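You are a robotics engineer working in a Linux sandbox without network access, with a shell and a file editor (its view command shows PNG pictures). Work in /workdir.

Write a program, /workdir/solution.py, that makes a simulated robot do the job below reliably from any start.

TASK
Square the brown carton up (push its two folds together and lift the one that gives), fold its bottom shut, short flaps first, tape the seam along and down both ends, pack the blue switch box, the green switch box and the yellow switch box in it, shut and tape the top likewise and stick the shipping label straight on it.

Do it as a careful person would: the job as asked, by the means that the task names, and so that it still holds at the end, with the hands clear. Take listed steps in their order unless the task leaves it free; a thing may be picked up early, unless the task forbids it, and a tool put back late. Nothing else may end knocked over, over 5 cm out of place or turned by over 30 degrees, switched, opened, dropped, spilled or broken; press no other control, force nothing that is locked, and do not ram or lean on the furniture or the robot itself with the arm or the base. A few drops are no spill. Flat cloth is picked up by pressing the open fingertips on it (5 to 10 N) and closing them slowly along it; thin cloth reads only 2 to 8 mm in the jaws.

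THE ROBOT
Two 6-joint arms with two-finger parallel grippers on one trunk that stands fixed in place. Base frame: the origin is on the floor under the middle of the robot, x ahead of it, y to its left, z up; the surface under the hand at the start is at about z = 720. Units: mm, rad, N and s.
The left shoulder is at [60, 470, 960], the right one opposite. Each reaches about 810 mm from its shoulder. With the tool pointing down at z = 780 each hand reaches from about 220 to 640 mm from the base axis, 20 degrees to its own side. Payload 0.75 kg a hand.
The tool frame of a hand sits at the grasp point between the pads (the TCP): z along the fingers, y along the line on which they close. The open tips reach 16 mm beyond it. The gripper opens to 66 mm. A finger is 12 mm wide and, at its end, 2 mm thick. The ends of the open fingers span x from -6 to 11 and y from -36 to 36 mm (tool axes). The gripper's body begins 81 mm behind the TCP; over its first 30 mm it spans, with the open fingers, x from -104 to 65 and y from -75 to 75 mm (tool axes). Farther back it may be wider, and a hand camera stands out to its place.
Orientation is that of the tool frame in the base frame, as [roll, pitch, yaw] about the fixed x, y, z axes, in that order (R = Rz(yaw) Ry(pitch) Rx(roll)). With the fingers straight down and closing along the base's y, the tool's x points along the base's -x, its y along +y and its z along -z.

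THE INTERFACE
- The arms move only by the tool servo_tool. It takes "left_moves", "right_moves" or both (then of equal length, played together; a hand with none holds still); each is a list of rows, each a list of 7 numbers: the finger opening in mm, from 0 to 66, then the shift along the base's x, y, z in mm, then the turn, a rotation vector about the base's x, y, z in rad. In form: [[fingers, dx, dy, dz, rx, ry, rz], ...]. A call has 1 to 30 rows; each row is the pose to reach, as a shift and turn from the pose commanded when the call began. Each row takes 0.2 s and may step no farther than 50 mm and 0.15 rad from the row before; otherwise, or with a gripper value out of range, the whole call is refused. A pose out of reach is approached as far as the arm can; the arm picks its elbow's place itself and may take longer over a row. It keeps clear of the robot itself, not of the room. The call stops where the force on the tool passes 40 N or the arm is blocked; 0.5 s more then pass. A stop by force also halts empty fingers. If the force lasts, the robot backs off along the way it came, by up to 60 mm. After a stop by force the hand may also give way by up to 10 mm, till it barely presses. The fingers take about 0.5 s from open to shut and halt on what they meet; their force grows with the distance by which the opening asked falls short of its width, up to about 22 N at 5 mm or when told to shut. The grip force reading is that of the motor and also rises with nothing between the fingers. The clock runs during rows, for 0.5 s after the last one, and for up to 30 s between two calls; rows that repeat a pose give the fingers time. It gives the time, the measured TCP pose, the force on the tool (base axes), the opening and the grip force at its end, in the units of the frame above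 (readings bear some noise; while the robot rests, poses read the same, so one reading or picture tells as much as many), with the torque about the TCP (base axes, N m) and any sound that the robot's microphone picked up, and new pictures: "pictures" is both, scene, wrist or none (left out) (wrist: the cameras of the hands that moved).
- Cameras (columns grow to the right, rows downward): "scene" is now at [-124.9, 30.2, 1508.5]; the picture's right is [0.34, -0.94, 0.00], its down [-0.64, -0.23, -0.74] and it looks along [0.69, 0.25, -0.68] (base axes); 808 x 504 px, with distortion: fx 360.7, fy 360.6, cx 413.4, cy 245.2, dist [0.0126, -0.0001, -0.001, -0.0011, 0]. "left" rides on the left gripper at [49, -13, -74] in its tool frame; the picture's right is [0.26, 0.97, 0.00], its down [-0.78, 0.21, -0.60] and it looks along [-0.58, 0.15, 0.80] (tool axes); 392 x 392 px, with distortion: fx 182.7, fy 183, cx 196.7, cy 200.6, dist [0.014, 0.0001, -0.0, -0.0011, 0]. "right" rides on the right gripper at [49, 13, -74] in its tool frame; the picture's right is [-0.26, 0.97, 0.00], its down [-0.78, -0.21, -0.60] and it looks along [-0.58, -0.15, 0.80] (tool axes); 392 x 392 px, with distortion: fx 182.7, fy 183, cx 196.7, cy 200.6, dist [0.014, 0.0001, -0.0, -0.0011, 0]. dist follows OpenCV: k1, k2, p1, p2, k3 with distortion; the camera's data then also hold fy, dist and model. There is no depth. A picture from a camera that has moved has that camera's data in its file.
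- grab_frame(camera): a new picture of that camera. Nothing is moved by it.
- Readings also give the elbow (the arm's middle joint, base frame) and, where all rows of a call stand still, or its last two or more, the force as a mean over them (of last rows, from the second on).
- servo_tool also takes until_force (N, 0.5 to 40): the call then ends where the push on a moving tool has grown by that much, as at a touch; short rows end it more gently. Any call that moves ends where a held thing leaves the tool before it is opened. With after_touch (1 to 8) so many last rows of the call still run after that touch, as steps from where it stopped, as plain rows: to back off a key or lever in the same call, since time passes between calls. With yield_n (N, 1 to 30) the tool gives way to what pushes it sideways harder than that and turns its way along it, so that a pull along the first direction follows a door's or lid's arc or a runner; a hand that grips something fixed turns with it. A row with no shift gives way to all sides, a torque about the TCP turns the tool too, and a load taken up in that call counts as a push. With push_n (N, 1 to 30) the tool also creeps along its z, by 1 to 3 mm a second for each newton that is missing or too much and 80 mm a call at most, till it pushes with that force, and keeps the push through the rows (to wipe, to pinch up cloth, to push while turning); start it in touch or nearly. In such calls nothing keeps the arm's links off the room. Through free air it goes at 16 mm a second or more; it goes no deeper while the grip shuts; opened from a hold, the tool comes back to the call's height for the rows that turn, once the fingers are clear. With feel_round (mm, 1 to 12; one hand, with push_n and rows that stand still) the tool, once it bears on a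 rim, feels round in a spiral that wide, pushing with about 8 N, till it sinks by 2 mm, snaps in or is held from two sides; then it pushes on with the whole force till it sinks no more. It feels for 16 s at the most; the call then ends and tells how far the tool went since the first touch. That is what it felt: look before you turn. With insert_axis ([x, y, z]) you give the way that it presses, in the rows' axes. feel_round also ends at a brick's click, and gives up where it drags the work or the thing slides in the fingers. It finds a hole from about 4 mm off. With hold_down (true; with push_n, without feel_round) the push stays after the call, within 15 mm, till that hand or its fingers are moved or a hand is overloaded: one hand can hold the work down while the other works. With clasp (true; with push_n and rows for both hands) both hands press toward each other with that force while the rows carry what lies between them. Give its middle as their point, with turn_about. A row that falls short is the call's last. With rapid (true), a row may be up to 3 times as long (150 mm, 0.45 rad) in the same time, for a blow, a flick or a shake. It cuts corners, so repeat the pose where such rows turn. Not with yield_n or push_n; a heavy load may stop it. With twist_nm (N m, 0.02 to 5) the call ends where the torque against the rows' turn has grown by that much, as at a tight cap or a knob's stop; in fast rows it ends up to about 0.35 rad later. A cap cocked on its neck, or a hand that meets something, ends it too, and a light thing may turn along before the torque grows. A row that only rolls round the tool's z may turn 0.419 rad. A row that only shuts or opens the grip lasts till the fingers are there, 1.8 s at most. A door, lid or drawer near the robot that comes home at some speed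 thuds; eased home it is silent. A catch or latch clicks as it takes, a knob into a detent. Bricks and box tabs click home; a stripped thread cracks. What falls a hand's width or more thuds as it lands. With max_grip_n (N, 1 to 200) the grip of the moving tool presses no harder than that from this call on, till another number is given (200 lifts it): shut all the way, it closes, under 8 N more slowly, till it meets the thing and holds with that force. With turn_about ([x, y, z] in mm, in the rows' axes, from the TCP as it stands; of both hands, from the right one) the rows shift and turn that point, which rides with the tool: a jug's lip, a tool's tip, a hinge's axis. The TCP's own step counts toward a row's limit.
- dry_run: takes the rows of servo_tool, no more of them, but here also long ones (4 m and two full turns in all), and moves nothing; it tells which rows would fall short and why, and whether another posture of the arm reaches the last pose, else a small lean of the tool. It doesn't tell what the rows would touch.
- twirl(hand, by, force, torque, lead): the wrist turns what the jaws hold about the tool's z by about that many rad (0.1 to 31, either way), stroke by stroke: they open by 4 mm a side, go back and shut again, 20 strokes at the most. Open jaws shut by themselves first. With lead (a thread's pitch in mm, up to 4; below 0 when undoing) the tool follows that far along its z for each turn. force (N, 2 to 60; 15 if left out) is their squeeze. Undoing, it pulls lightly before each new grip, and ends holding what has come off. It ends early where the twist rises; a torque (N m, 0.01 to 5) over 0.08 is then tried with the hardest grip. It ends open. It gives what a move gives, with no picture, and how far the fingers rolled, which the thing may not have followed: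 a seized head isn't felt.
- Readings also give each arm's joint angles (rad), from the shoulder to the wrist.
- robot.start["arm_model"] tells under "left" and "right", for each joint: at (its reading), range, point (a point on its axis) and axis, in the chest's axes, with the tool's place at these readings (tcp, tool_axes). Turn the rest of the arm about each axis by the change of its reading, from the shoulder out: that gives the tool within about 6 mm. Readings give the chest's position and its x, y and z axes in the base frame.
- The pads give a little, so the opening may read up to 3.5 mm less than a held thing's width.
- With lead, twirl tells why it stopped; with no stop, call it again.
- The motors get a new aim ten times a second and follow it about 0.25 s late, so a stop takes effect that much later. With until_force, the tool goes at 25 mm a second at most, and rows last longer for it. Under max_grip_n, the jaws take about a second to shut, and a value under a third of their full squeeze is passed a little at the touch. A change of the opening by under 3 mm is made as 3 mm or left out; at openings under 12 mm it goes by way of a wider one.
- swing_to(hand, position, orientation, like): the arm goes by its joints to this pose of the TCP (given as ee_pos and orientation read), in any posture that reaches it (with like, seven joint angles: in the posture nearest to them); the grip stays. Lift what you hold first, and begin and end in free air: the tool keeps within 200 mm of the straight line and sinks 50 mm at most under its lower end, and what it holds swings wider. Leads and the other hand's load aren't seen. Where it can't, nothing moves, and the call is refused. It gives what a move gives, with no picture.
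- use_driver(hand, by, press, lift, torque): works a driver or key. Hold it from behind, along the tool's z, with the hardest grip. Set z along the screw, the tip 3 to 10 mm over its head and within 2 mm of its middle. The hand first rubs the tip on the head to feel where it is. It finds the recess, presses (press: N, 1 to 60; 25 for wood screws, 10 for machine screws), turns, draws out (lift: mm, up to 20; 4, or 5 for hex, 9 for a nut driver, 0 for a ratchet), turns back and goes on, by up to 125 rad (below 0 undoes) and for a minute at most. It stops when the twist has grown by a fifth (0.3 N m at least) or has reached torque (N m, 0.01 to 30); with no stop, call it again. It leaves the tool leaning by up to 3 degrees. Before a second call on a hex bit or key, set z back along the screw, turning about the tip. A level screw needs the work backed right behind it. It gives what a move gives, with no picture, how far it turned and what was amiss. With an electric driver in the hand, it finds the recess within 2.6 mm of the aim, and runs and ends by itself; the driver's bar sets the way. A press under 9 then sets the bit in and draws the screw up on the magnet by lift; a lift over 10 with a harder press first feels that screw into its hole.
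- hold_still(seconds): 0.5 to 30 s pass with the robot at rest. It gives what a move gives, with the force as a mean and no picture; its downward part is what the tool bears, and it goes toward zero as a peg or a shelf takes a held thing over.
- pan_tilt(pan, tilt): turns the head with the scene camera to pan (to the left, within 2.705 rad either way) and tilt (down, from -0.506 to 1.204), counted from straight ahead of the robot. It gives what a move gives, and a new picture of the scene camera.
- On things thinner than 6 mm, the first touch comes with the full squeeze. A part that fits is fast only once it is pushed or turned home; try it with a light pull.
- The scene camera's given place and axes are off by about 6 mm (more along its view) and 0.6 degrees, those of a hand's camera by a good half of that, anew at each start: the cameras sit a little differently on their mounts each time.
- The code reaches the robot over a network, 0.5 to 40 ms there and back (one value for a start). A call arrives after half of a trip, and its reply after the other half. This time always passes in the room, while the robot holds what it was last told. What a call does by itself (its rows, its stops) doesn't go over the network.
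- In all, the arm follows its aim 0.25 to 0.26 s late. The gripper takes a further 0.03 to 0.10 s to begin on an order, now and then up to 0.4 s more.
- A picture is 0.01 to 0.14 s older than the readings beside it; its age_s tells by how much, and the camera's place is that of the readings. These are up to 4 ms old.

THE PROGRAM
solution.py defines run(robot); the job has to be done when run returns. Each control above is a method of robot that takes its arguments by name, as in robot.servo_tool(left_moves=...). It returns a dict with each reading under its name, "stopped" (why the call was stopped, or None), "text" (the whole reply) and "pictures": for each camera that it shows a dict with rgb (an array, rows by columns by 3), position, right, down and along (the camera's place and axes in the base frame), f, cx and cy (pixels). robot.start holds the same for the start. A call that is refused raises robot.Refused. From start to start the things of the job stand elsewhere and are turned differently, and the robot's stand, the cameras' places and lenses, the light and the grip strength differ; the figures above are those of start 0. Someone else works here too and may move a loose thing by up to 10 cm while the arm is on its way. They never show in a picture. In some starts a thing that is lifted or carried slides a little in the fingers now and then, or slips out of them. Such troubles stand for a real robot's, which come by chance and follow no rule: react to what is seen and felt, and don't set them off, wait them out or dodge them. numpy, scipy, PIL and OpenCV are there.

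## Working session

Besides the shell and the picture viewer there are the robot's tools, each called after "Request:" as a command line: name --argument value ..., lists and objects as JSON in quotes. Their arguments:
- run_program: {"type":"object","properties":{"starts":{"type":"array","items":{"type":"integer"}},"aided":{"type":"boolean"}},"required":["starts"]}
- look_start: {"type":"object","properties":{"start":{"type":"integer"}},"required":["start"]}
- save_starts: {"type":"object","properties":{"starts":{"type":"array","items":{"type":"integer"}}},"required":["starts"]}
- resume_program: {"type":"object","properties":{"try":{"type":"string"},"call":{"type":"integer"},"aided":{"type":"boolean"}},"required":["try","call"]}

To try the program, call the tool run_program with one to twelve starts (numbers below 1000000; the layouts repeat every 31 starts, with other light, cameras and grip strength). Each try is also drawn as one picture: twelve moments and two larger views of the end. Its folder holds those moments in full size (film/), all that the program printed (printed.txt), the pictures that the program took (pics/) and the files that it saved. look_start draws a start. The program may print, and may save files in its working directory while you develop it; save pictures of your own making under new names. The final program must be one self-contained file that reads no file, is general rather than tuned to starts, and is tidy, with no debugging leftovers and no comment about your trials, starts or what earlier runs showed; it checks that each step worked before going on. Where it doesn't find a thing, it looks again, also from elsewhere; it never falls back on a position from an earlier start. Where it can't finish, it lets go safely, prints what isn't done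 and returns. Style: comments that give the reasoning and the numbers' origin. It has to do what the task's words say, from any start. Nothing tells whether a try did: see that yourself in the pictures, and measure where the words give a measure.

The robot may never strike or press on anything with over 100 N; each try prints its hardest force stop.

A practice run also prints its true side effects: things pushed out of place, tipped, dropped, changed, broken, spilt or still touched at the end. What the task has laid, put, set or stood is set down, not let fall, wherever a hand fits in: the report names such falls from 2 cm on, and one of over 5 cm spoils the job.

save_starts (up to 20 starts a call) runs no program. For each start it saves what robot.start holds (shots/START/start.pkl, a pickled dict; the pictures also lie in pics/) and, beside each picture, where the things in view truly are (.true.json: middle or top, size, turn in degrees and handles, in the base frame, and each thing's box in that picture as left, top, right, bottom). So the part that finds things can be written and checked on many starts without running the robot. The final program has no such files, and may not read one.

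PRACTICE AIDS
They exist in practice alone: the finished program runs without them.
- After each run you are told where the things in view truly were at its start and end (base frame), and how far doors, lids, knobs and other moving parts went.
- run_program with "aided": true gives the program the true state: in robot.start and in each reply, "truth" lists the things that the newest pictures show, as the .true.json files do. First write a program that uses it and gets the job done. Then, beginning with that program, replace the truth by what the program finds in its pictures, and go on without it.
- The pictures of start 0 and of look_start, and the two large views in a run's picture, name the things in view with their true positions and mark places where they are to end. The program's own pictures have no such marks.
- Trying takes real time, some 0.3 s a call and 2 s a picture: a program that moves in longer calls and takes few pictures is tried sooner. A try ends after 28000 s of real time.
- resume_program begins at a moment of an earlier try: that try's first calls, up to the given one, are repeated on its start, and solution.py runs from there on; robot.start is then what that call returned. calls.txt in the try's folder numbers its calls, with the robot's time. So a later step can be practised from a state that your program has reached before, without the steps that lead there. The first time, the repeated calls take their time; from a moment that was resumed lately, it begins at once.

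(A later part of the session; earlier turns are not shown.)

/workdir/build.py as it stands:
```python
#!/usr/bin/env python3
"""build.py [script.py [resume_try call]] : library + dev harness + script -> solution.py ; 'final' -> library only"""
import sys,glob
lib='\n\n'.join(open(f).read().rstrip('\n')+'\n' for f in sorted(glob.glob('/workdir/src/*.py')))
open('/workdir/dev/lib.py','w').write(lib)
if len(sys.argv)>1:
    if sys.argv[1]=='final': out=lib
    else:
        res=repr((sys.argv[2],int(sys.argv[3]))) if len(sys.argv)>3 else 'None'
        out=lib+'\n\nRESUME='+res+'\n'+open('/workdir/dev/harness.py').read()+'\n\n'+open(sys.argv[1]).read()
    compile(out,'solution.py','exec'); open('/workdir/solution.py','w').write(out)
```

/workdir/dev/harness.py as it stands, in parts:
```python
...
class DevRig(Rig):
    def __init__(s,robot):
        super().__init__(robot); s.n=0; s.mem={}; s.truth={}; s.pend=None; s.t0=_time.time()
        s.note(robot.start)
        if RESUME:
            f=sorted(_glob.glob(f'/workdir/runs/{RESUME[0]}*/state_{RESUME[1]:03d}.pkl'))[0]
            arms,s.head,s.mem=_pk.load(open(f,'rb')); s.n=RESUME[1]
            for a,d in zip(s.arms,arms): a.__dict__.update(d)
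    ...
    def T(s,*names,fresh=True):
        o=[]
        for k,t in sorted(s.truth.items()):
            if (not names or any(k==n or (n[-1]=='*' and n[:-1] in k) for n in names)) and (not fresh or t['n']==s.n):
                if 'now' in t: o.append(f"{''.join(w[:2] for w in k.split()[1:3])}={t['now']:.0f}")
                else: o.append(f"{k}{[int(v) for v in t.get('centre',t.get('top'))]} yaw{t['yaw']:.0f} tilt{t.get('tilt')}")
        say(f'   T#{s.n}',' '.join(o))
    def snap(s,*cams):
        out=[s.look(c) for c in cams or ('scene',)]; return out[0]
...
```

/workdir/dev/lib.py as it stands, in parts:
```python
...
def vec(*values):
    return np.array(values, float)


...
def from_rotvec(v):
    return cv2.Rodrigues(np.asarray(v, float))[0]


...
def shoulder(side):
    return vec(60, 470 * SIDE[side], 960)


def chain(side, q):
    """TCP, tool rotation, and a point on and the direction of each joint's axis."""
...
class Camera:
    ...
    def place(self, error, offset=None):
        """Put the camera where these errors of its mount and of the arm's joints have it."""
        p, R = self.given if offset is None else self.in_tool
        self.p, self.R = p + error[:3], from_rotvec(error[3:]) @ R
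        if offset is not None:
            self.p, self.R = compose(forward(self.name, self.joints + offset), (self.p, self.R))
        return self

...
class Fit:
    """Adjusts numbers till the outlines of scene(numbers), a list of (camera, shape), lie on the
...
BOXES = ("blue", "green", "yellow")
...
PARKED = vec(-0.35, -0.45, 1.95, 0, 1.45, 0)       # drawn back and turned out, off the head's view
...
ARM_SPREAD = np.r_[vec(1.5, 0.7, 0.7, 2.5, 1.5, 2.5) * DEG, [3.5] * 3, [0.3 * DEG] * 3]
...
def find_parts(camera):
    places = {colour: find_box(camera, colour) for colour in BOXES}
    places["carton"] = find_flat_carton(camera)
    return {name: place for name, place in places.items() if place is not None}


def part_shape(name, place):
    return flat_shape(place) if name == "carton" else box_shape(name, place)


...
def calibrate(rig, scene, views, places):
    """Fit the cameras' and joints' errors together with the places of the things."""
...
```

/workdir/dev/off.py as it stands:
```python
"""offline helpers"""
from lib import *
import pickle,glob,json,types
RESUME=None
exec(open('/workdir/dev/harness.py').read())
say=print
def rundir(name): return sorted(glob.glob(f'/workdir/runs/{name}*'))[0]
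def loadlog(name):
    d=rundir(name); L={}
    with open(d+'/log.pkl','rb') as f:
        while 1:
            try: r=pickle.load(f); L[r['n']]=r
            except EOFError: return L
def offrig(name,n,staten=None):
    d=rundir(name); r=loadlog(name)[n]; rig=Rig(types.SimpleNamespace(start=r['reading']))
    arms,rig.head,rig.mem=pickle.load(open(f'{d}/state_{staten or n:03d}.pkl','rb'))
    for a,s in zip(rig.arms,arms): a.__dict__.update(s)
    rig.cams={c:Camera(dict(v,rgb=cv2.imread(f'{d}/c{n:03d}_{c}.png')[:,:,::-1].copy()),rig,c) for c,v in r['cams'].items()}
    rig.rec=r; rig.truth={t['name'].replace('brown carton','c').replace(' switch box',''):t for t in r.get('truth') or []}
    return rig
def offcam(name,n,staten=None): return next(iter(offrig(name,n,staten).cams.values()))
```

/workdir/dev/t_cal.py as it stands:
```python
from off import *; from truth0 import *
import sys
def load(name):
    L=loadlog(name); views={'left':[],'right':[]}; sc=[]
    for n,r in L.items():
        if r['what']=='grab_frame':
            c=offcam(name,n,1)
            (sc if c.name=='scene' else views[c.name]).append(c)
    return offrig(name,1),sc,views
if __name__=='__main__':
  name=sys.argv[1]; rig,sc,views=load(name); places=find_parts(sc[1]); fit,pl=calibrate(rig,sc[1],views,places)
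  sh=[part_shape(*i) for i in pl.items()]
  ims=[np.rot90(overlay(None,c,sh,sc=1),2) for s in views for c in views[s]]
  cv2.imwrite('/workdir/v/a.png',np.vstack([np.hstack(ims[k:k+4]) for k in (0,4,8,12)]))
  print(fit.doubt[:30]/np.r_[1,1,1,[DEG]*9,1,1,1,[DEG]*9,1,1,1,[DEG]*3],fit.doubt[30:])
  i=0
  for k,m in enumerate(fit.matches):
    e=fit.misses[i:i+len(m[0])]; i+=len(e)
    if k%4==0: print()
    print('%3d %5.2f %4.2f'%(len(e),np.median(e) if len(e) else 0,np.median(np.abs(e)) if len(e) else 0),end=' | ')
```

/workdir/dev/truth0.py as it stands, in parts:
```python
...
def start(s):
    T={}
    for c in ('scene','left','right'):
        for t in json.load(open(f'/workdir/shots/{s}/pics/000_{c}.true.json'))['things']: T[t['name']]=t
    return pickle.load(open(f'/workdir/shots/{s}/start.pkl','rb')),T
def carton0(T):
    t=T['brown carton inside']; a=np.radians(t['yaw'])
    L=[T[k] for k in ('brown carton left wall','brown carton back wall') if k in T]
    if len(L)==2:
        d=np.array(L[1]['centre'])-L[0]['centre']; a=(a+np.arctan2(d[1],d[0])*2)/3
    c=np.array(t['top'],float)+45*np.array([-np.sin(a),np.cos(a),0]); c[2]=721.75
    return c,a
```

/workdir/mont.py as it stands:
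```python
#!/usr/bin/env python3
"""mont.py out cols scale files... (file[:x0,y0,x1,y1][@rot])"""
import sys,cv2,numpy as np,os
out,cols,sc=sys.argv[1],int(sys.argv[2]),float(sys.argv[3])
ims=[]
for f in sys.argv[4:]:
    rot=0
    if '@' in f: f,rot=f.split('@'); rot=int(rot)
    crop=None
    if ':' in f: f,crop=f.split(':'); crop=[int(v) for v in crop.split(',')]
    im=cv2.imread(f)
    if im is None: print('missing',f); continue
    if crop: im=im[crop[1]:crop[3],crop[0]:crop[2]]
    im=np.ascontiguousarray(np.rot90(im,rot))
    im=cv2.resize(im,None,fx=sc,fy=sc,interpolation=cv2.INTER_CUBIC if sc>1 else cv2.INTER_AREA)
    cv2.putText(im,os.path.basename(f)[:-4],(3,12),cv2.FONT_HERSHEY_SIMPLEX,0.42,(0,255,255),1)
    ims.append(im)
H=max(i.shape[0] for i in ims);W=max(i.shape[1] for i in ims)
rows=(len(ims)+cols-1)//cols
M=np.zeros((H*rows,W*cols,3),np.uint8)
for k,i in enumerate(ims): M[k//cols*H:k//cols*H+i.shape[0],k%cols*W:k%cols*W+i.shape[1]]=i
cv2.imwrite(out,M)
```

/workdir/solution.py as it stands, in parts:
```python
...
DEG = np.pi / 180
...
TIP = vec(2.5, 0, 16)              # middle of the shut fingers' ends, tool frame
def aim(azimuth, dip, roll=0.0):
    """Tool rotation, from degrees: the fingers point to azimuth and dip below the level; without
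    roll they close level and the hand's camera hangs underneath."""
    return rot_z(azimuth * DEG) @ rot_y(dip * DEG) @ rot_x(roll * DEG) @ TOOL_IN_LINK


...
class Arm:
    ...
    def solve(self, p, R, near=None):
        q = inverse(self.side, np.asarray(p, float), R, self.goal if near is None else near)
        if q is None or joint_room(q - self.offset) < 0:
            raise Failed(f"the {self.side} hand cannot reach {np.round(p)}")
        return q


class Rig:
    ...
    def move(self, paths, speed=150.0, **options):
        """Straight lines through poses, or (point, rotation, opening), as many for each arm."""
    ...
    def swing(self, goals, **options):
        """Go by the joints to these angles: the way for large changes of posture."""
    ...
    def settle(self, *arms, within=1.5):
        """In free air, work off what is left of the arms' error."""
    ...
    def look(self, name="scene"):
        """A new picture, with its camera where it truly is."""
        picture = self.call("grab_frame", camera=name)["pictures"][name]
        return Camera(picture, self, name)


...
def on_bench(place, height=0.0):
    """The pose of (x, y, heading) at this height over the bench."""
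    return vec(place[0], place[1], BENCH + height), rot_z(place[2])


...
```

View /workdir/v/a.png

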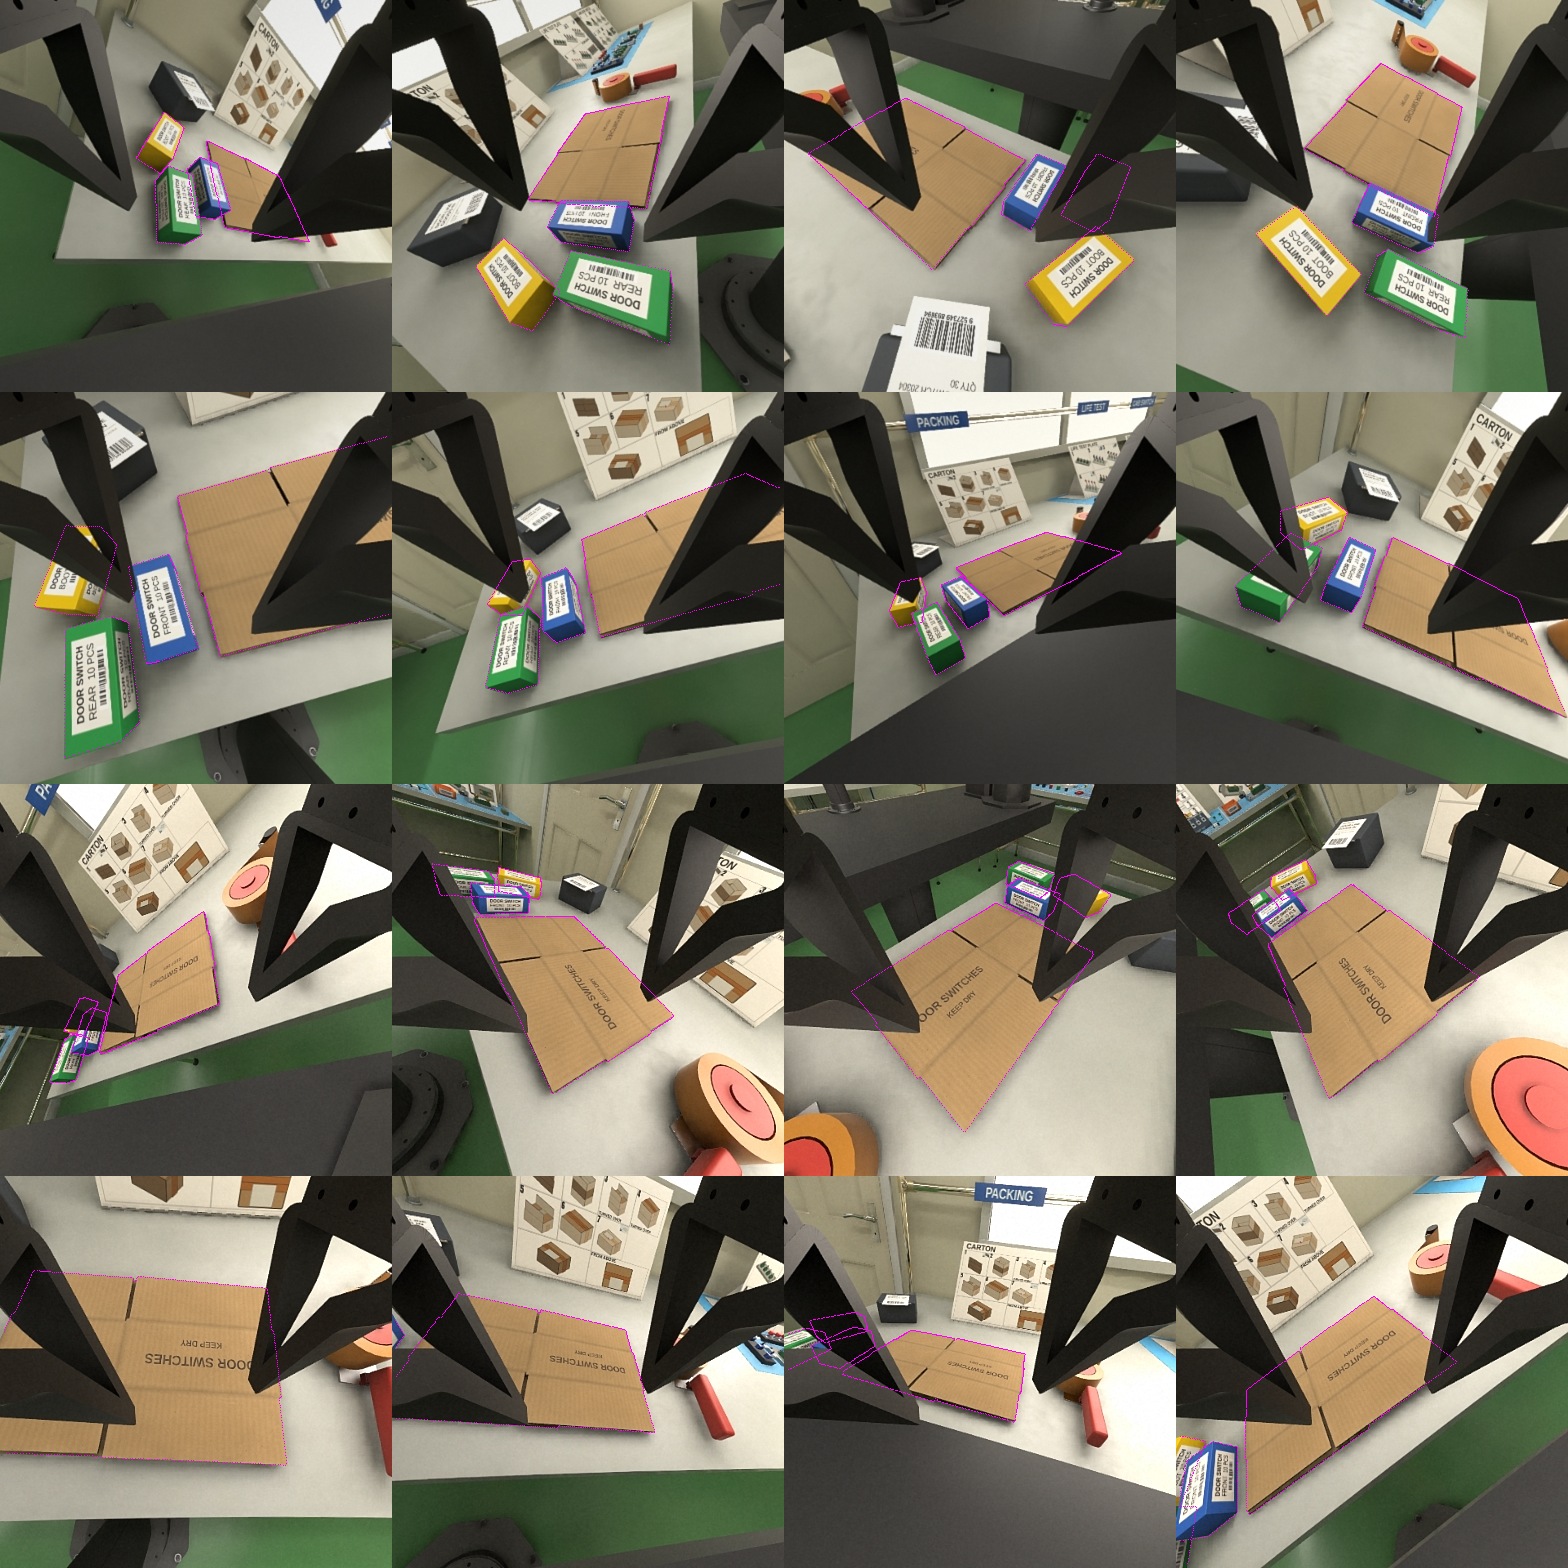

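```bash
cd /workdir; cat > dev/t_cal2.py <<'E'
from t_cal import *
def grav(side,q):
    p,R,points,axes=chain(side,q); t=np.zeros(6)
    for kg,c,j in [(0.8,0.3*points[1]+0.7*points[2],2),(0.75,0.4*points[2]+0.6*points[3],3),(1.0,points[3]+R@vec(-10,0,90),6)]:
        t[:j]+=(np.cross(c-points,-9.81*kg*Z)*axes).sum(1)[:j]/1000
    return t
for name in sys.argv[1:]:
    s=int(name.split('start')[1]); T=start(s%31)[1]
    rig,sc,views=load(name); places=find_parts(sc[1]); fit,pl=calibrate(rig,sc[1],views,places)
    tr={n:vec(*T[n+' switch box']['centre'][:2],pl[n][2]) for n in BOXES}; c,a=carton0(T); tr['carton']=vec(*c[:2],a)
    tr=np.concatenate([tr[n] for n in pl])
    for side in views:
        prev=PARKED
        for c in views[side]: c.g=grav(side,c.joints); c.dir=np.sign(c.joints-prev); prev=c.joints; c.f0=c.focal.copy(); c.c0=c.centre.copy()
    ex={'base':(0,3,5.),'tilt':(3,6,.01),'focal':(6,7,.01),'centre':(7,9,2),'sag':(9,15,.004),'play':(15,21,.005)}
    def run(use,fixed):
        sp=np.full(21,1e-7)
        for u in use: sp[ex[u][0]:ex[u][1]]=ex[u][2]
        def scene(x):
            cams=[]
            for side,e in (('left',x[:33]),('right',x[33:66])):
                k=e[12:]
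                for c in views[side]:
                    c.place(e[6:12],e[:6]+k[9:15]*c.g+k[15:21]*c.dir); R=from_rotvec(k[3:6]); c.p=shoulder(side)+R@(c.p-shoulder(side))+k[:3]; c.R=R@c.R
                    c.focal=c.f0*(1+k[6]); c.centre=c.c0+k[7:9]; cams.append(c)
            sh=[part_shape(n,p) for n,p in zip(pl,x[66:78].reshape(-1,3))]
            return [(c,h) for c in cams for h in sh[3:]+sh[:3]*BX]
        x0=np.r_[fit.x[6:18],np.zeros(21),fit.x[18:30],np.zeros(21),fit.x[30:]]
        f=Fit(scene,x0,np.r_[ARM_SPREAD,sp,ARM_SPREAD,sp,([.3,.3,.005] if fixed else [30,30,.1])*4],(4,3,3),prior=np.r_[np.zeros(66),tr],spacing=12)
        print(name,use,fixed,'rms %.3f'%np.sqrt(np.mean(np.minimum(f.misses**2,1))),'things',(f.x[66:]-tr).reshape(-1,3)[:,:2].mean(0),*[ (f.x[o+ex[u][0]:o+ex[u][1]]*(1 if u in('base','centre') else 1000)) for u in use for o in (12,45)])
    BX=1
    for use in ([],['base'],['tilt'],['focal','centre'],['sag'],['play']): run(use,False)
    run([],True); run(['base'],True);run(['sag'],True)
E
cd dev; (python3 t_cal2.py 009_start26 > /tmp/a.txt & python3 t_cal2.py 009_start10 > /tmp/b.txt; wait); cat /tmp/a.txt /tmp/b.txt
```

```text
009_start26 [] False rms 0.480 things [7.2 2.4]
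009_start26 ['base'] False rms 0.476 things [7.5 2.5] [-0.8 -0.5 -1.5] [-0.   0.3 -1.3]
009_start26 ['tilt'] False rms 0.474 things [7.3 2.5] [-4.3  2.5 -1.9] [ 0.6 -1.5  0.7]
009_start26 ['focal', 'centre'] False rms 0.458 things [6.9 2.6] [-2.2] [-7.5] [ 0.3 -1.8] [ 0.6 -0.5]
009_start26 ['sag'] False rms 0.474 things [6.5 3.2] [ 0.   0.3  1.3  0.5 -0.2 -0.7] [ 0.   0.1 -1.   0.7  1.6 -0.6]
009_start26 ['play'] False rms 0.444 things [7.  2.9] [-1.1 -0.8  0.3  0.1 -3.9  2.3] [ 0.3  1.   0.9  1.  -0.   1.9]
009_start26 [] True rms 0.595 things [0.2 0. ]
009_start26 ['base'] True rms 0.480 things [0. 0.] [-6.6 -2.   0.2] [-7.6 -1.8 -1.3]
009_start26 ['sag'] True rms 0.527 things [0.1 0. ] [ 0.   0.4  2.9  0.2 -2.  -0.3] [ 0.   1.4  3.1  4.4  2.  -0.4]
009_start10 [] False rms 0.474 things [-2.5 -3.1]
009_start10 ['base'] False rms 0.460 things [ 0.3 -3.9] [ 0.3 -3.1  0.1] [-0.3  3.5 -0.8]
009_start10 ['tilt'] False rms 0.461 things [-1.7 -3.2] [ 0.5 -6.7 -1. ] [-1.4 -6.2  3.2]
009_start10 ['focal', 'centre'] False rms 0.459 things [-2.4 -3.1] [-1.] [-9.6] [-0.4 -1. ] [-0.2  0.1]
009_start10 ['sag'] False rms 0.471 things [-3.  -3.8] [ 0.   0.1  0.2 -2.6  0.9  0.2] [ 0.   0.2  2.4 -0.4 -1.1 -1. ]
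009_start10 ['play'] False rms 0.462 things [-1.8 -2.7] [-0.7 -0.2 -0.2 -0.4 -0.3  0.8] [ 0.   0.9  1.2  1.4 -0.3  1.8]
009_start10 [] True rms 0.573 things [-0.1 -0.1]
009_start10 ['base'] True rms 0.504 things [-0. -0.] [-0.7 -0.3 -0.6] [ 1.3  7.4 -1.1]
009_start10 ['sag'] True rms 0.540 things [-0.  -0.1] [ 0.   0.1  1.4 -0.3  1.3 -0.2] [ 0.  -1.2 -2.  -3.8 -2.7 -1.1]
```

```bash
cd /workdir; ls v pics runs/004_start15 runs/005_start15 runs/007_start15 | tr '\n' ' '
```

```text
pics:  runs/004_start15: calls.txt film film.png pics printed.txt solution.py  runs/005_start15: calls.txt film film.png log.pkl pics printed.txt solution.py state_001.pkl state_002.pkl state_003.pkl state_004.pkl state_005.pkl state_006.pkl state_007.pkl state_008.pkl state_009.pkl state_010.pkl state_011.pkl state_012.pkl state_013.pkl state_014.pkl state_015.pkl state_016.pkl state_017.pkl state_018.pkl state_019.pkl state_020.pkl state_021.pkl state_022.pkl state_023.pkl  runs/007_start15: c052_right.png c052_scene.png calls.txt film film.png log.pkl log.txt pics printed.txt solution.py state_001.pkl state_002.pkl state_003.pkl state_004.pkl state_005.pkl state_006.pkl state_007.pkl state_008.pkl state_009.pkl state_010.pkl state_011.pkl state_012.pkl state_013.pkl state_014.pkl state_015.pkl state_016.pkl state_017.pkl state_018.pkl state_019.pkl state_020.pkl state_021.pkl state_022.pkl state_023.pkl state_024.pkl state_025.pkl state_026.pkl state_027.pkl state_028.pkl state_029.pkl state_030.pkl state_031.pkl state_032.pkl state_033.pkl state_034.pkl state_035.pkl state_036.pkl state_037.pkl state_038.pkl state_039.pkl state_040.pkl state_041.pkl state_042.pkl state_043.pkl state_044.pkl state_045.pkl state_046.pkl state_047.pkl state_048.pkl state_049.pkl state_050.pkl state_051.pkl state_052.pkl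  v: a.png b.png m0.png m12.png m18.png m24.png m30.png m6.png 
```

```bash
cd /workdir; ls runs/005_start15/pics runs/004_start15/pics | grep png | tr '\n' ' '; python3 mont.py v/a.png 6 0.5 $(ls runs/005_start15/pics/*.png | grep -v scene | sed 's/$/@2/') $(ls runs/004_start15/pics/*.png | grep -v scene| sed 's/$/@2/')
```

```text
000_left.png 000_right.png 000_scene.png 001_scene.png 003_right.png 003_scene.png 004_right.png 005_right.png 006_right.png 007_right.png 007_scene.png 008_right.png 009_right.png 010_right.png 011_right.png 014_right.png 016_left.png 016_scene.png 000_left.png 000_right.png 000_scene.png 001_scene.png 004_right.png 006_right.png 007_right.png 008_right.png 009_right.png 011_right.png 014_right.png 015_right.png 016_right.png 018_right.png 021_right.png 022_right.png 023_right.png 024_right.png 027_right.png 029_right.png 030_scene.png 
```

View /workdir/v/a.png

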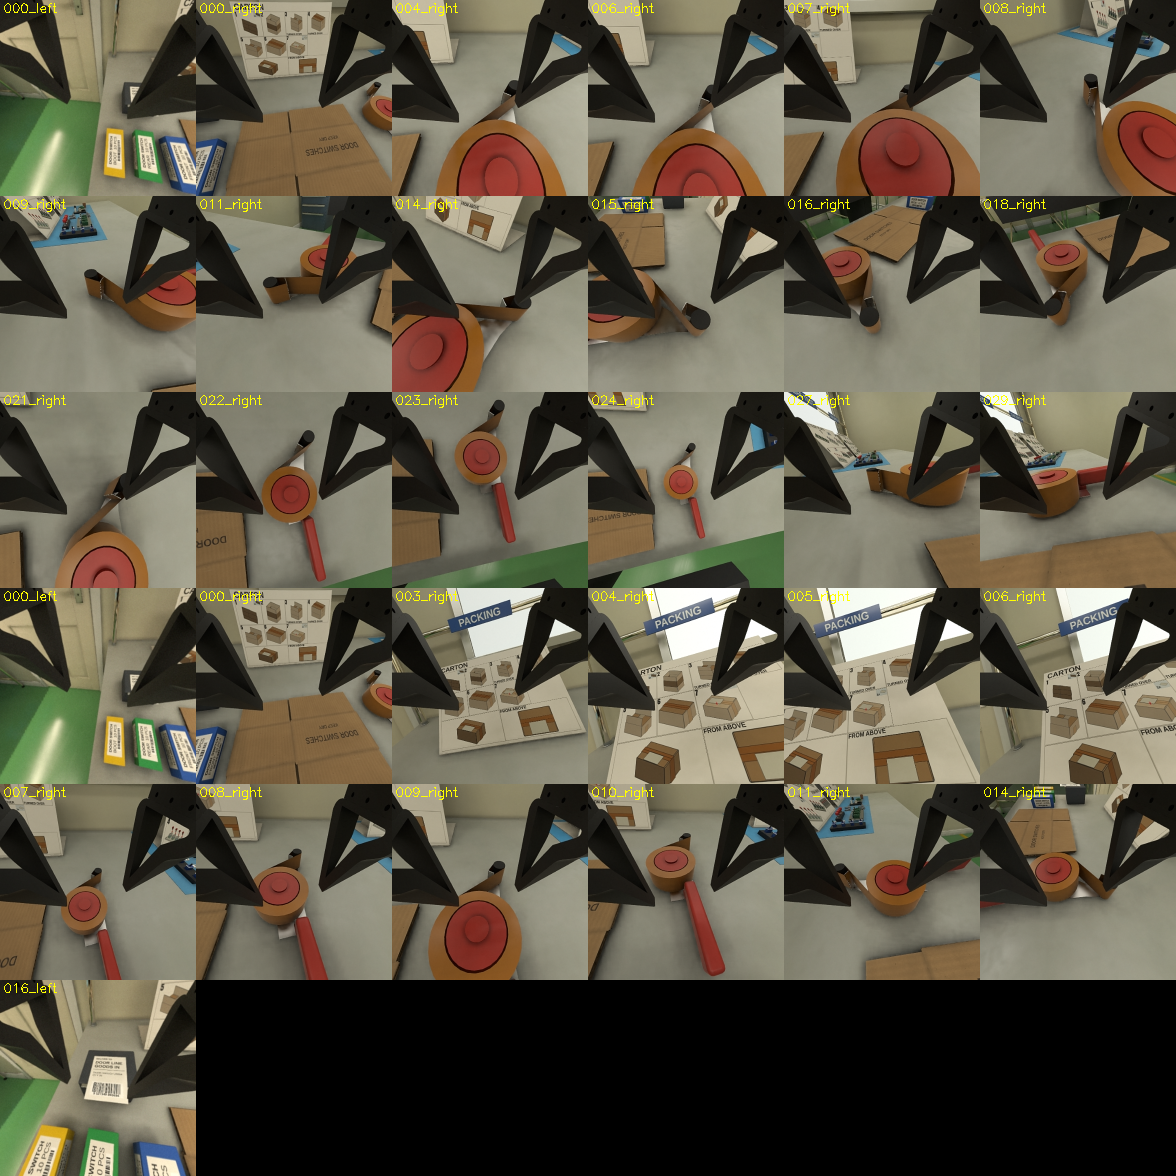

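```bash
cd /workdir; python3 mont.py v/a.png 2 2.6 runs/004_start15/pics/004_right.png:0,40,330,260@2 runs/004_start15/pics/005_right.png:90,40,392,260@2 runs/005_start15/pics/015_right.png:80,60,392,280@2 runs/005_start15/pics/009_right.png:0,90,300,280@2
```

```text
(no output)
```

View /workdir/v/a.png

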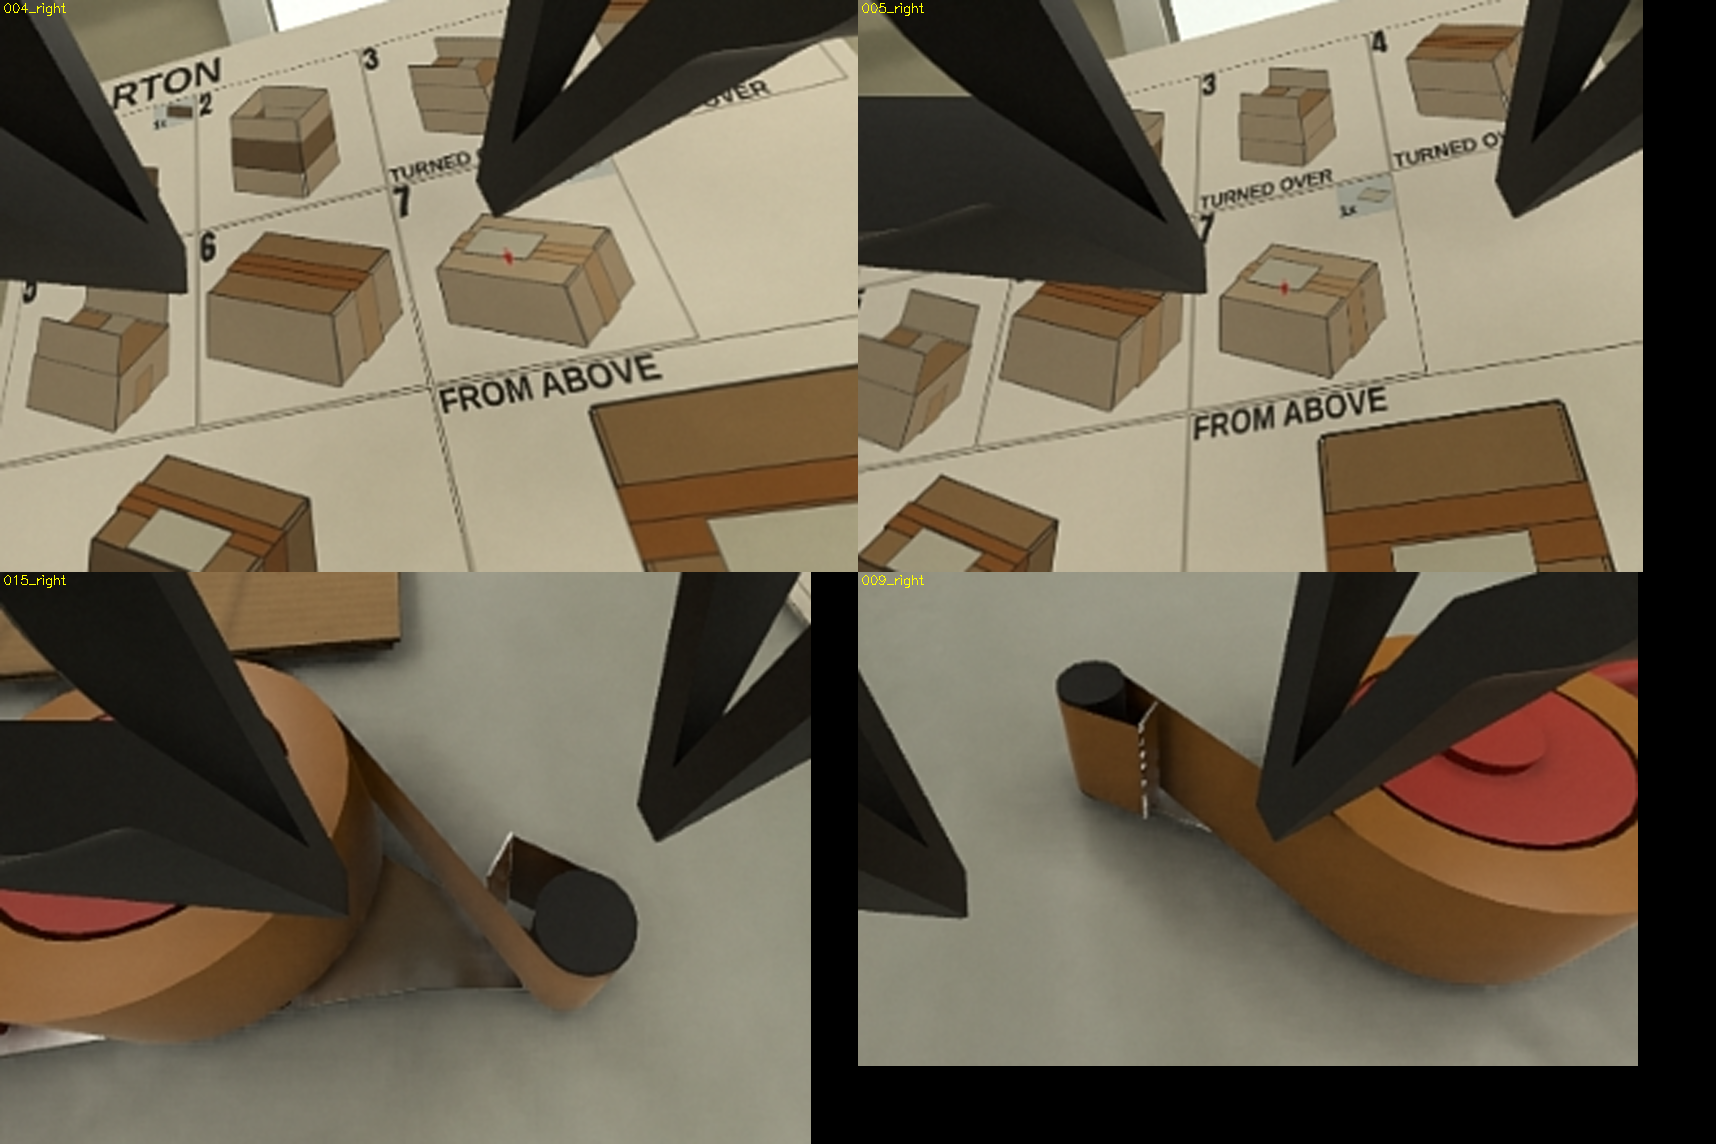

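```bash
cd /workdir; cat >> dev/harness.py <<'E'
def tcp(tip,R,*o): return (np.asarray(tip,float)-R@TIP,R,*o)
def ang(rig,cam='scene'):
    c=rig.look(cam); rig.T('c','c *'); return c
def goto(rig,goals):
    rig.swing({a:a.solve(*g[:2]) for a,g in goals.items()})
E
cat > dev/s2.py <<'E'
def main(rig):
    L,Rr=rig.arms; place=rig.mem['places']['carton']; p0,Rc=on_bench(place); az=place[2]/DEG; ex=Rc[:,0]
    def hands(th,shift,dl,dr,gap=0,up=0,hl=3):
        a=p0+ex*(shift-110-2-gap)+Z*(hl+up); b=p0+ex*(shift+110+160*np.cos(th*DEG)+2+gap)+Z*(max(160*np.sin(th*DEG)-6,2)+up)
        Ra,Rb=aim(az,dl),aim(az+180,dr)
        return {L:tcp(a-6*ex,Ra),Rr:tcp(b+6*ex,Rb)}
    P=lambda *hs:{a:[h[a] for h in hs] for a in rig.arms}
    goto(rig,hands(2,0,75,75,10,120))
    rig.move(P(hands(2,0,75,75,10,25))); rig.settle(L,Rr)
    rig.move(P(hands(2,0,75,75,10,0)),60); rig.settle(L,Rr); ang(rig); rig.snap('left','right')
    rig.move(P(hands(2,0,75,75,-2,0)),30); ang(rig)
    for th,sh,dl,dr in ((10,3,75,75),(25,10,72,70),(45,30,65,60),(70,60,52,50),(90,80,45,45)):
        rig.move(P(hands(th,sh,dl,dr,-2)),60); ang(rig)
    rig.snap('left','right')
    for th in (80,65,45):
        rig.move(P(hands(th,80,45,45,-2)),60); ang(rig)
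E
python3 build.py dev/s2.py 009_start1/ 41; sed -i "s#runs/{RESUME\[0\]}\*/state#runs/{RESUME[0].rstrip(\"/\")}/state#" dev/harness.py; python3 build.py dev/s2.py 009_start1 41; grep -n "state_{RESUME" solution.py; tail -3 runs/009_start1/calls.txt
```

```text
752:            f=sorted(_glob.glob(f'/workdir/runs/{RESUME[0].rstrip("/")}/state_{RESUME[1]:03d}.pkl'))[0]
39 56.6 s servo_tool
40 56.6 s grab_frame
41 65.3 s grab_frame
```

Request:
resume_program --try "009_start1" --call 41 --aided true

```text
start 1: the program ran to its end; ended at 88 s after 32 calls; force stops 0; side effects: ship carton left top is still touched; picture: runs/010_start1/film.png
truly, at the start (base frame, mm): blue switch box middle [446.0, 123.0, 743.0], turned 10.0 degrees; brown carton inside top [331.0, -77.0, 803.0], turned -87.0 degrees; green switch box middle [434.0, 207.0, 743.0], turned 2.0 degrees; yellow switch box middle [428.0, 296.0, 743.0], turned 9.0 degrees; shipping label middle [609.0, 221.0, 795.0], turned -105.0 degrees; brown carton left wall middle [373.0, -44.0, 728.0], turned to 2.0 degrees (shut 90.0, open 0.0); brown carton left bottom flap middle [286.0, -49.0, 728.0], turned to 0.0 degrees (shut 90.0, open 0.0); brown carton front bottom flap middle [284.0, -80.0, 722.0], turned to 0.0 degrees (shut 90.0, open 0.0); brown carton left top flap middle [461.0, -39.0, 728.0], turned to 0.0 degrees (shut 90.0, open 0.0); brown carton front top flap middle [466.0, -69.0, 722.0], turned to 0.0 degrees (shut 90.0, open 0.0); brown carton back wall middle [385.0, -234.0, 731.0], turned to 178.0 degrees (shut 90.0, open 0.0); brown carton back bottom flap middle [293.0, -239.0, 731.0], turned to 0.0 degrees (shut 90.0, open 0.0); brown carton back top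 flap middle [476.0, -229.0, 731.0], turned to 0.0 degrees (shut 90.0, open 0.0); label feeder middle [634.0, 214.0, 757.0], turned -105.0 degrees
truly, at the end (base frame, mm): brown carton middle [376.0, -147.0, 722.0], turned -84.0 degrees; blue switch box middle [446.0, 123.0, 743.0], turned 10.0 degrees; brown carton inside top [332.0, -152.0, 803.0], turned -84.0 degrees; green switch box middle [434.0, 207.0, 743.0], turned 2.0 degrees; yellow switch box middle [428.0, 296.0, 743.0], turned 9.0 degrees; shipping label middle [609.0, 221.0, 795.0], turned -105.0 degrees; brown carton left wall middle [373.0, -117.0, 728.0], turned to 2.0 degrees (shut 90.0, open 0.0); brown carton left top flap middle [460.0, -107.0, 728.0], turned to 0.2 degrees (shut 90.0, open 0.0); brown carton right wall middle [398.0, -336.0, 725.0], turned to 2.0 degrees (shut 90.0, open 0.0); brown carton left bottom flap middle [286.0, -127.0, 728.0], turned to 0.0 degrees (shut 90.0, open 0.0); red tape gun middle [452.0, -458.0, 749.0], turned -13.0 degrees; brown carton back wall middle [394.0, -306.0, 731.0], turned to 178.0 degrees (shut 90.0, open 0.0); brown carton front top flap middle [467.0, -137.0, 722.0], turned to 0.0 degrees (shut 90.0, open 0.0); brown carton back bottom flap middle [304.0, -316.0, 731.0], turned to 0.0 degrees (shut 90.0, open 0.0); brown carton front bottom flap middle [286.0, -157.0, 722.0], turned to 0.0 degrees (shut 90.0, open 0.0); brown carton right top flap middle [485.0, -326.0, 724.0], turned to -0.1 degrees (shut 90.0, open 0.0)
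truly, parts that move: brown carton left wall turns from 90 (shut) to 0 (open) degrees: 2 at the start, 2 to 2 on the way, 2 at the end; brown carton left bottom flap turns from 90 (shut) to 0 (open) degrees: 0 at the start, 0 to 0 on the way, 0 at the end; brown carton front bottom flap turns from 90 (shut) to 0 (open) degrees: 0 at the start, 0 to 0 on the way, 0 at the end; brown carton left top flap turns from 90 (shut) to 0 (open) degrees: 0 at the start, 0 to 0.2 on the way, 0.2 at the end; brown carton front top flap turns from 90 (shut) to 0 (open) degrees: 0 at the start, 0 to 0 on the way, 0 at the end; brown carton back wall turns from 90 (shut) to 0 (open) degrees: 178 at the start, 178 to 178 on the way, 178 at the end; brown carton back bottom flap turns from 90 (shut) to 0 (open) degrees: 0 at the start, 0 to 0 on the way, 0 at the end; brown carton back top flap turns from 90 (shut) to 0 (open) degrees: 0 at the start, 0 to 0 on the way, 0 at the end
```

```bash
cd /workdir; cut -c1-170 runs/010_start1/log.txt; python3 mont.py v/a.png 3 1.3 $(ls runs/010_start1/c*_scene.png | head -6 | sed 's/$/:180,120,620,400/') $(ls runs/010_start1/c*_{left,right}.png | sort | head -2 | sed 's/$/:0,50,392,330@2/')
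```

```text
#42 t69.5 l tip[369.7  53.8 841.7] e[-1.7  0.4 -1.3] a[ 0.2 -0.  -0.3] F[-3.1  2.8  0.9] w66.0 
#42 t69.5 r tip[ 397.6 -365.1  841.6] e[ 0.6 -3.3 -0.4] a[-0.   0.1 -0.3] F[0.8 0.  0.8] w66.0 
#43 t70.8 l tip[371.4  53.2 746.3] e[-0.  -0.2 -1.7] a[ 0.1 -0.2 -0.4] F[ 0.3 -1.4  1.1] w66.0 
#43 t70.8 r tip[ 394.9 -360.4  745.9] e[-2.2  1.3 -1.1] a[ 0.  -0.  -0.1] F[ 0.6 -0.1  0.6] w66.0 
#44 t71.5 l tip[369.5  54.  745.1] e[-1.8  0.6 -2.9] a[ 0.1  0.3 -0. ] F[ 2.  -3.1 -2.8] w66.0 
#44 t71.5 r tip[ 397.7 -360.2  747.2] e[0.7 1.5 0.2] a[-0.1  0.1  0.3] F[-2.6 -0.7  0.6] w66.0 
#45 t72.2 l tip[370.7  53.  751. ] e[-0.7 -0.4  3. ] a[-0.1  0.1  0.2] F[ 0.6 -0.4 -2.4] w66.0 
#45 t72.2 r tip[ 397.3 -362.1  747.4] e[ 0.3 -0.3  0.4] a[-0.1  0.  -0.1] F[ 2.9  1.  -3.3] w66.0 
#46 t73.0 l tip[372.9  51.7 751.6] e[ 1.3 -1.6  3.5] a[-0.4 -0.6 -0.2] F[-1.3  2.1  1.4] w66.0 
#47 t74.1 l tip[370.9  51.3 725.3] e[-0.5 -2.1  2.3] a[-0.3 -0.1 -0.1] F[-2.1  3.6  2.3] w66.0 
#47 t74.1 r tip[ 397.4 -361.7  724.4] e[0.3 0.  2.4] a[ 0.1 -0.2  0.3] F[-4.3 -0.3  4.8] w65.6 
#48 t74.8 l tip[371.8  53.1 721.5] e[ 0.4 -0.3 -1.5] a[-0.  -0.3 -0.2] F[ 0.3 -0.2  6.4] w66.0 
#48 t74.8 r tip[ 399.  -360.   723.7] e[1.9 1.7 1.7] a[ 0.1 -0.2  0.3] F[-4.1  1.1  6.6] w65.6 
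#49 t75.8 l tip[370.8  52.5 722.6] e[-0.5 -0.8 -0.4] a[-0.1  0.2  0.4] F[ 2.8 -3.1 -2.7] w66.0 
#49 t75.8 r tip[ 398.7 -359.3  722.2] e[1.4 2.4 0.2] a[ 0.1 -0.8  1.3] F[0.6 2.3 9. ] w66.0 
#50 t76.5 r tip[ 398.3 -360.5  721.9] e[ 1.1  1.3 -0.1] a[-0.3 -0.8  1.6] F[-0.1  3.5  9.9] w66.0 
   T#51 babo=0 bato=0 bawa=178 frbo=0 frto=0 c inside[331, -77, 803] yaw-87 tiltNone lebo=0 leto=0 lewa=2
#54 t77.5 l tip[372.2  43.  722.5] e[ 0.1  1.5 -0.5] a[0.2 0.1 0.1] F[-3.2  3.   0.9] w66.0 
#54 t77.5 r tip[ 398.8 -354.4  721.3] e[ 2.4 -4.6 -0.7] a[-0.2 -0.  -1.1] F[-2.6 -0.3  5.7] w66.0 
   T#55 c[375, -74, 722] yaw-87 tilt0 bawa=178 frbo=0 frto=0 c inside[331, -77, 803] yaw-87 tiltNone lebo=0 leto=0 lewa=2 ribo=-0 rito=-0 riwa=2
#56 t78.4 l tip[374.   39.5 722.4] e[ 1.7  1.1 -0.6] a[ 0.2  0.1 -0. ] F[-2.9  4.4  2.2] w66.0 
#56 t78.4 r tip[ 396.9 -355.7  738.6] e[ 0.6 -5.2 -3.2] a[-0.1  0.6 -1.6] F[ 1.9  0.2 -2.7] w66.0 
   T#57 c[375, -75, 722] yaw-87 tilt0 bawa=178 frbo=0 frto=0 c inside[331, -77, 803] yaw-87 tiltNone lebo=0 leto=0 lewa=2 ribo=-0 rito=-0 riwa=2
#58 t79.8 l tip[374.9  34.4 721.8] e[ 2.2  2.8 -1.2] a[0.5 0.3 0.5] F[ 2.  -1.7 -0.2] w66.0 
#58 t79.8 r tip[ 394.9 -351.5  776.3] e[-0.9 -6.6 -5.3] a[-0.2  1.1 -1.6] F[ 1.2 -0.4 -2.2] w66.0 
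   T#59 c[377, -81, 722] yaw-86 tilt0 bawa=178 frbo=0 frto=0 c inside[332, -83, 804] yaw-86 tiltNone lebo=0 leto=0 lewa=2 ribo=-0 rito=-0 riwa=2
#60 t81.2 l tip[377.1  13.6 723.3] e[3.1 2.1 0.3] a[ 0.3 -0.1  0.4] F[-0.6  0.5  2.2] w66.0 
#60 t81.2 r tip[ 398.8 -339.5  823.8] e[ 3.5 -6.4 -3.3] a[-0.2  0.5 -1.9] F[ 0.2 -0.7 -2. ] w66.0 
   T#61 c[378, -100, 722] yaw-86 tilt0 bawa=178 frbo=0 frto=0 c inside[334, -104, 804] yaw-86 tiltNone lebo=0 leto=0 lewa=2 ribo=-0 rito=-0 riwa=2
#62 t83.0 l tip[380.3 -15.6 724.7] e[4.4 2.9 1.7] a[0.  0.3 0.5] F[0.3 1.7 2.4] w66.0 
#62 t83.0 r tip[ 396.5 -310.9  861.6] e[ 3.  -6.2 -2.7] a[-0.4  0.9 -1.6] F[ 0.   0.8 -3. ] w66.0 
   T#63 c[372, -129, 722] yaw-84 tilt0 babo=0 bato=0 bawa=178 frbo=0 frto=0 c inside[328, -134, 803] yaw-84 tiltNone lebo=0 leto=0 lewa=2 ribo=0 riwa=2
#64 t84.1 l tip[382.1 -35.2 726.1] e[5.  3.3 3.1] a[-0.   0.1  0.4] F[-3.6  4.5  4.7] w65.9 
#64 t84.1 r tip[ 394.3 -276.8  870. ] e[ 3.  -6.7 -4. ] a[-0.4  1.2 -1.6] F[-2.4 -0.8  1.1] w66.0 
   T#65 c[376, -146, 722] yaw-84 tilt0 babo=0 bato=0 bawa=178 frbo=0 frto=0 c inside[332, -151, 804] yaw-84 tiltNone lebo=0 leto=0 lewa=2 ribo=0 riwa=2
#68 t85.3 l tip[382.8 -36.1 726.3] e[5.7 2.4 3.3] a[-0.1  0.1  0.5] F[-2.1  5.8  4.3] w65.9 
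#68 t85.3 r tip[ 395.5 -303.8  866.7] e[ 2.4 -6.  -4.8] a[-0.3  1.2 -1.8] F[1.3 0.8 1. ] w66.0 
   T#69 c[376, -146, 722] yaw-84 tilt0 babo=0 bato=0 bawa=178 frbo=0 frto=0 c inside[332, -151, 803] yaw-84 tiltNone lebo=0 leto=0 lewa=2
#70 t86.7 l tip[382.7 -35.9 725.7] e[5.6 2.6 2.7] a[-0.1  0.2  0.5] F[-2.1  5.5  4.2] w65.9 
#70 t86.7 r tip[ 394.5 -342.8  854.4] e[-1.  -5.3 -4.6] a[-0.1  1.6 -1.6] F[-2.4  0.   0.4] w66.0 
   T#71 c[376, -147, 722] yaw-84 tilt0 babo=0 bato=0 bawa=178 frbo=0 frto=0 c inside[332, -152, 803] yaw-84 tiltNone lebo=0 leto=0 lewa=2
#72 t88.4 l tip[382.9 -36.2 726. ] e[5.8 2.3 3. ] a[-0.1  0.1  0.5] F[-1.3  4.3  3.6] w65.9 
#72 t88.4 r tip[ 396.4 -388.4  822.3] e[-1.9 -5.5 -4.8] a[-0.1  1.5 -1.3] F[-2.1  0.5  0.9] w66.0 
   T#73 c[376, -147, 722] yaw-84 tilt0 babo=0 bato=0 bawa=178 frbo=0 frto=0 c inside[332, -152, 803] yaw-84 tiltNone lebo=0 leto=0 lewa=2
real time 51 cpu 2
```

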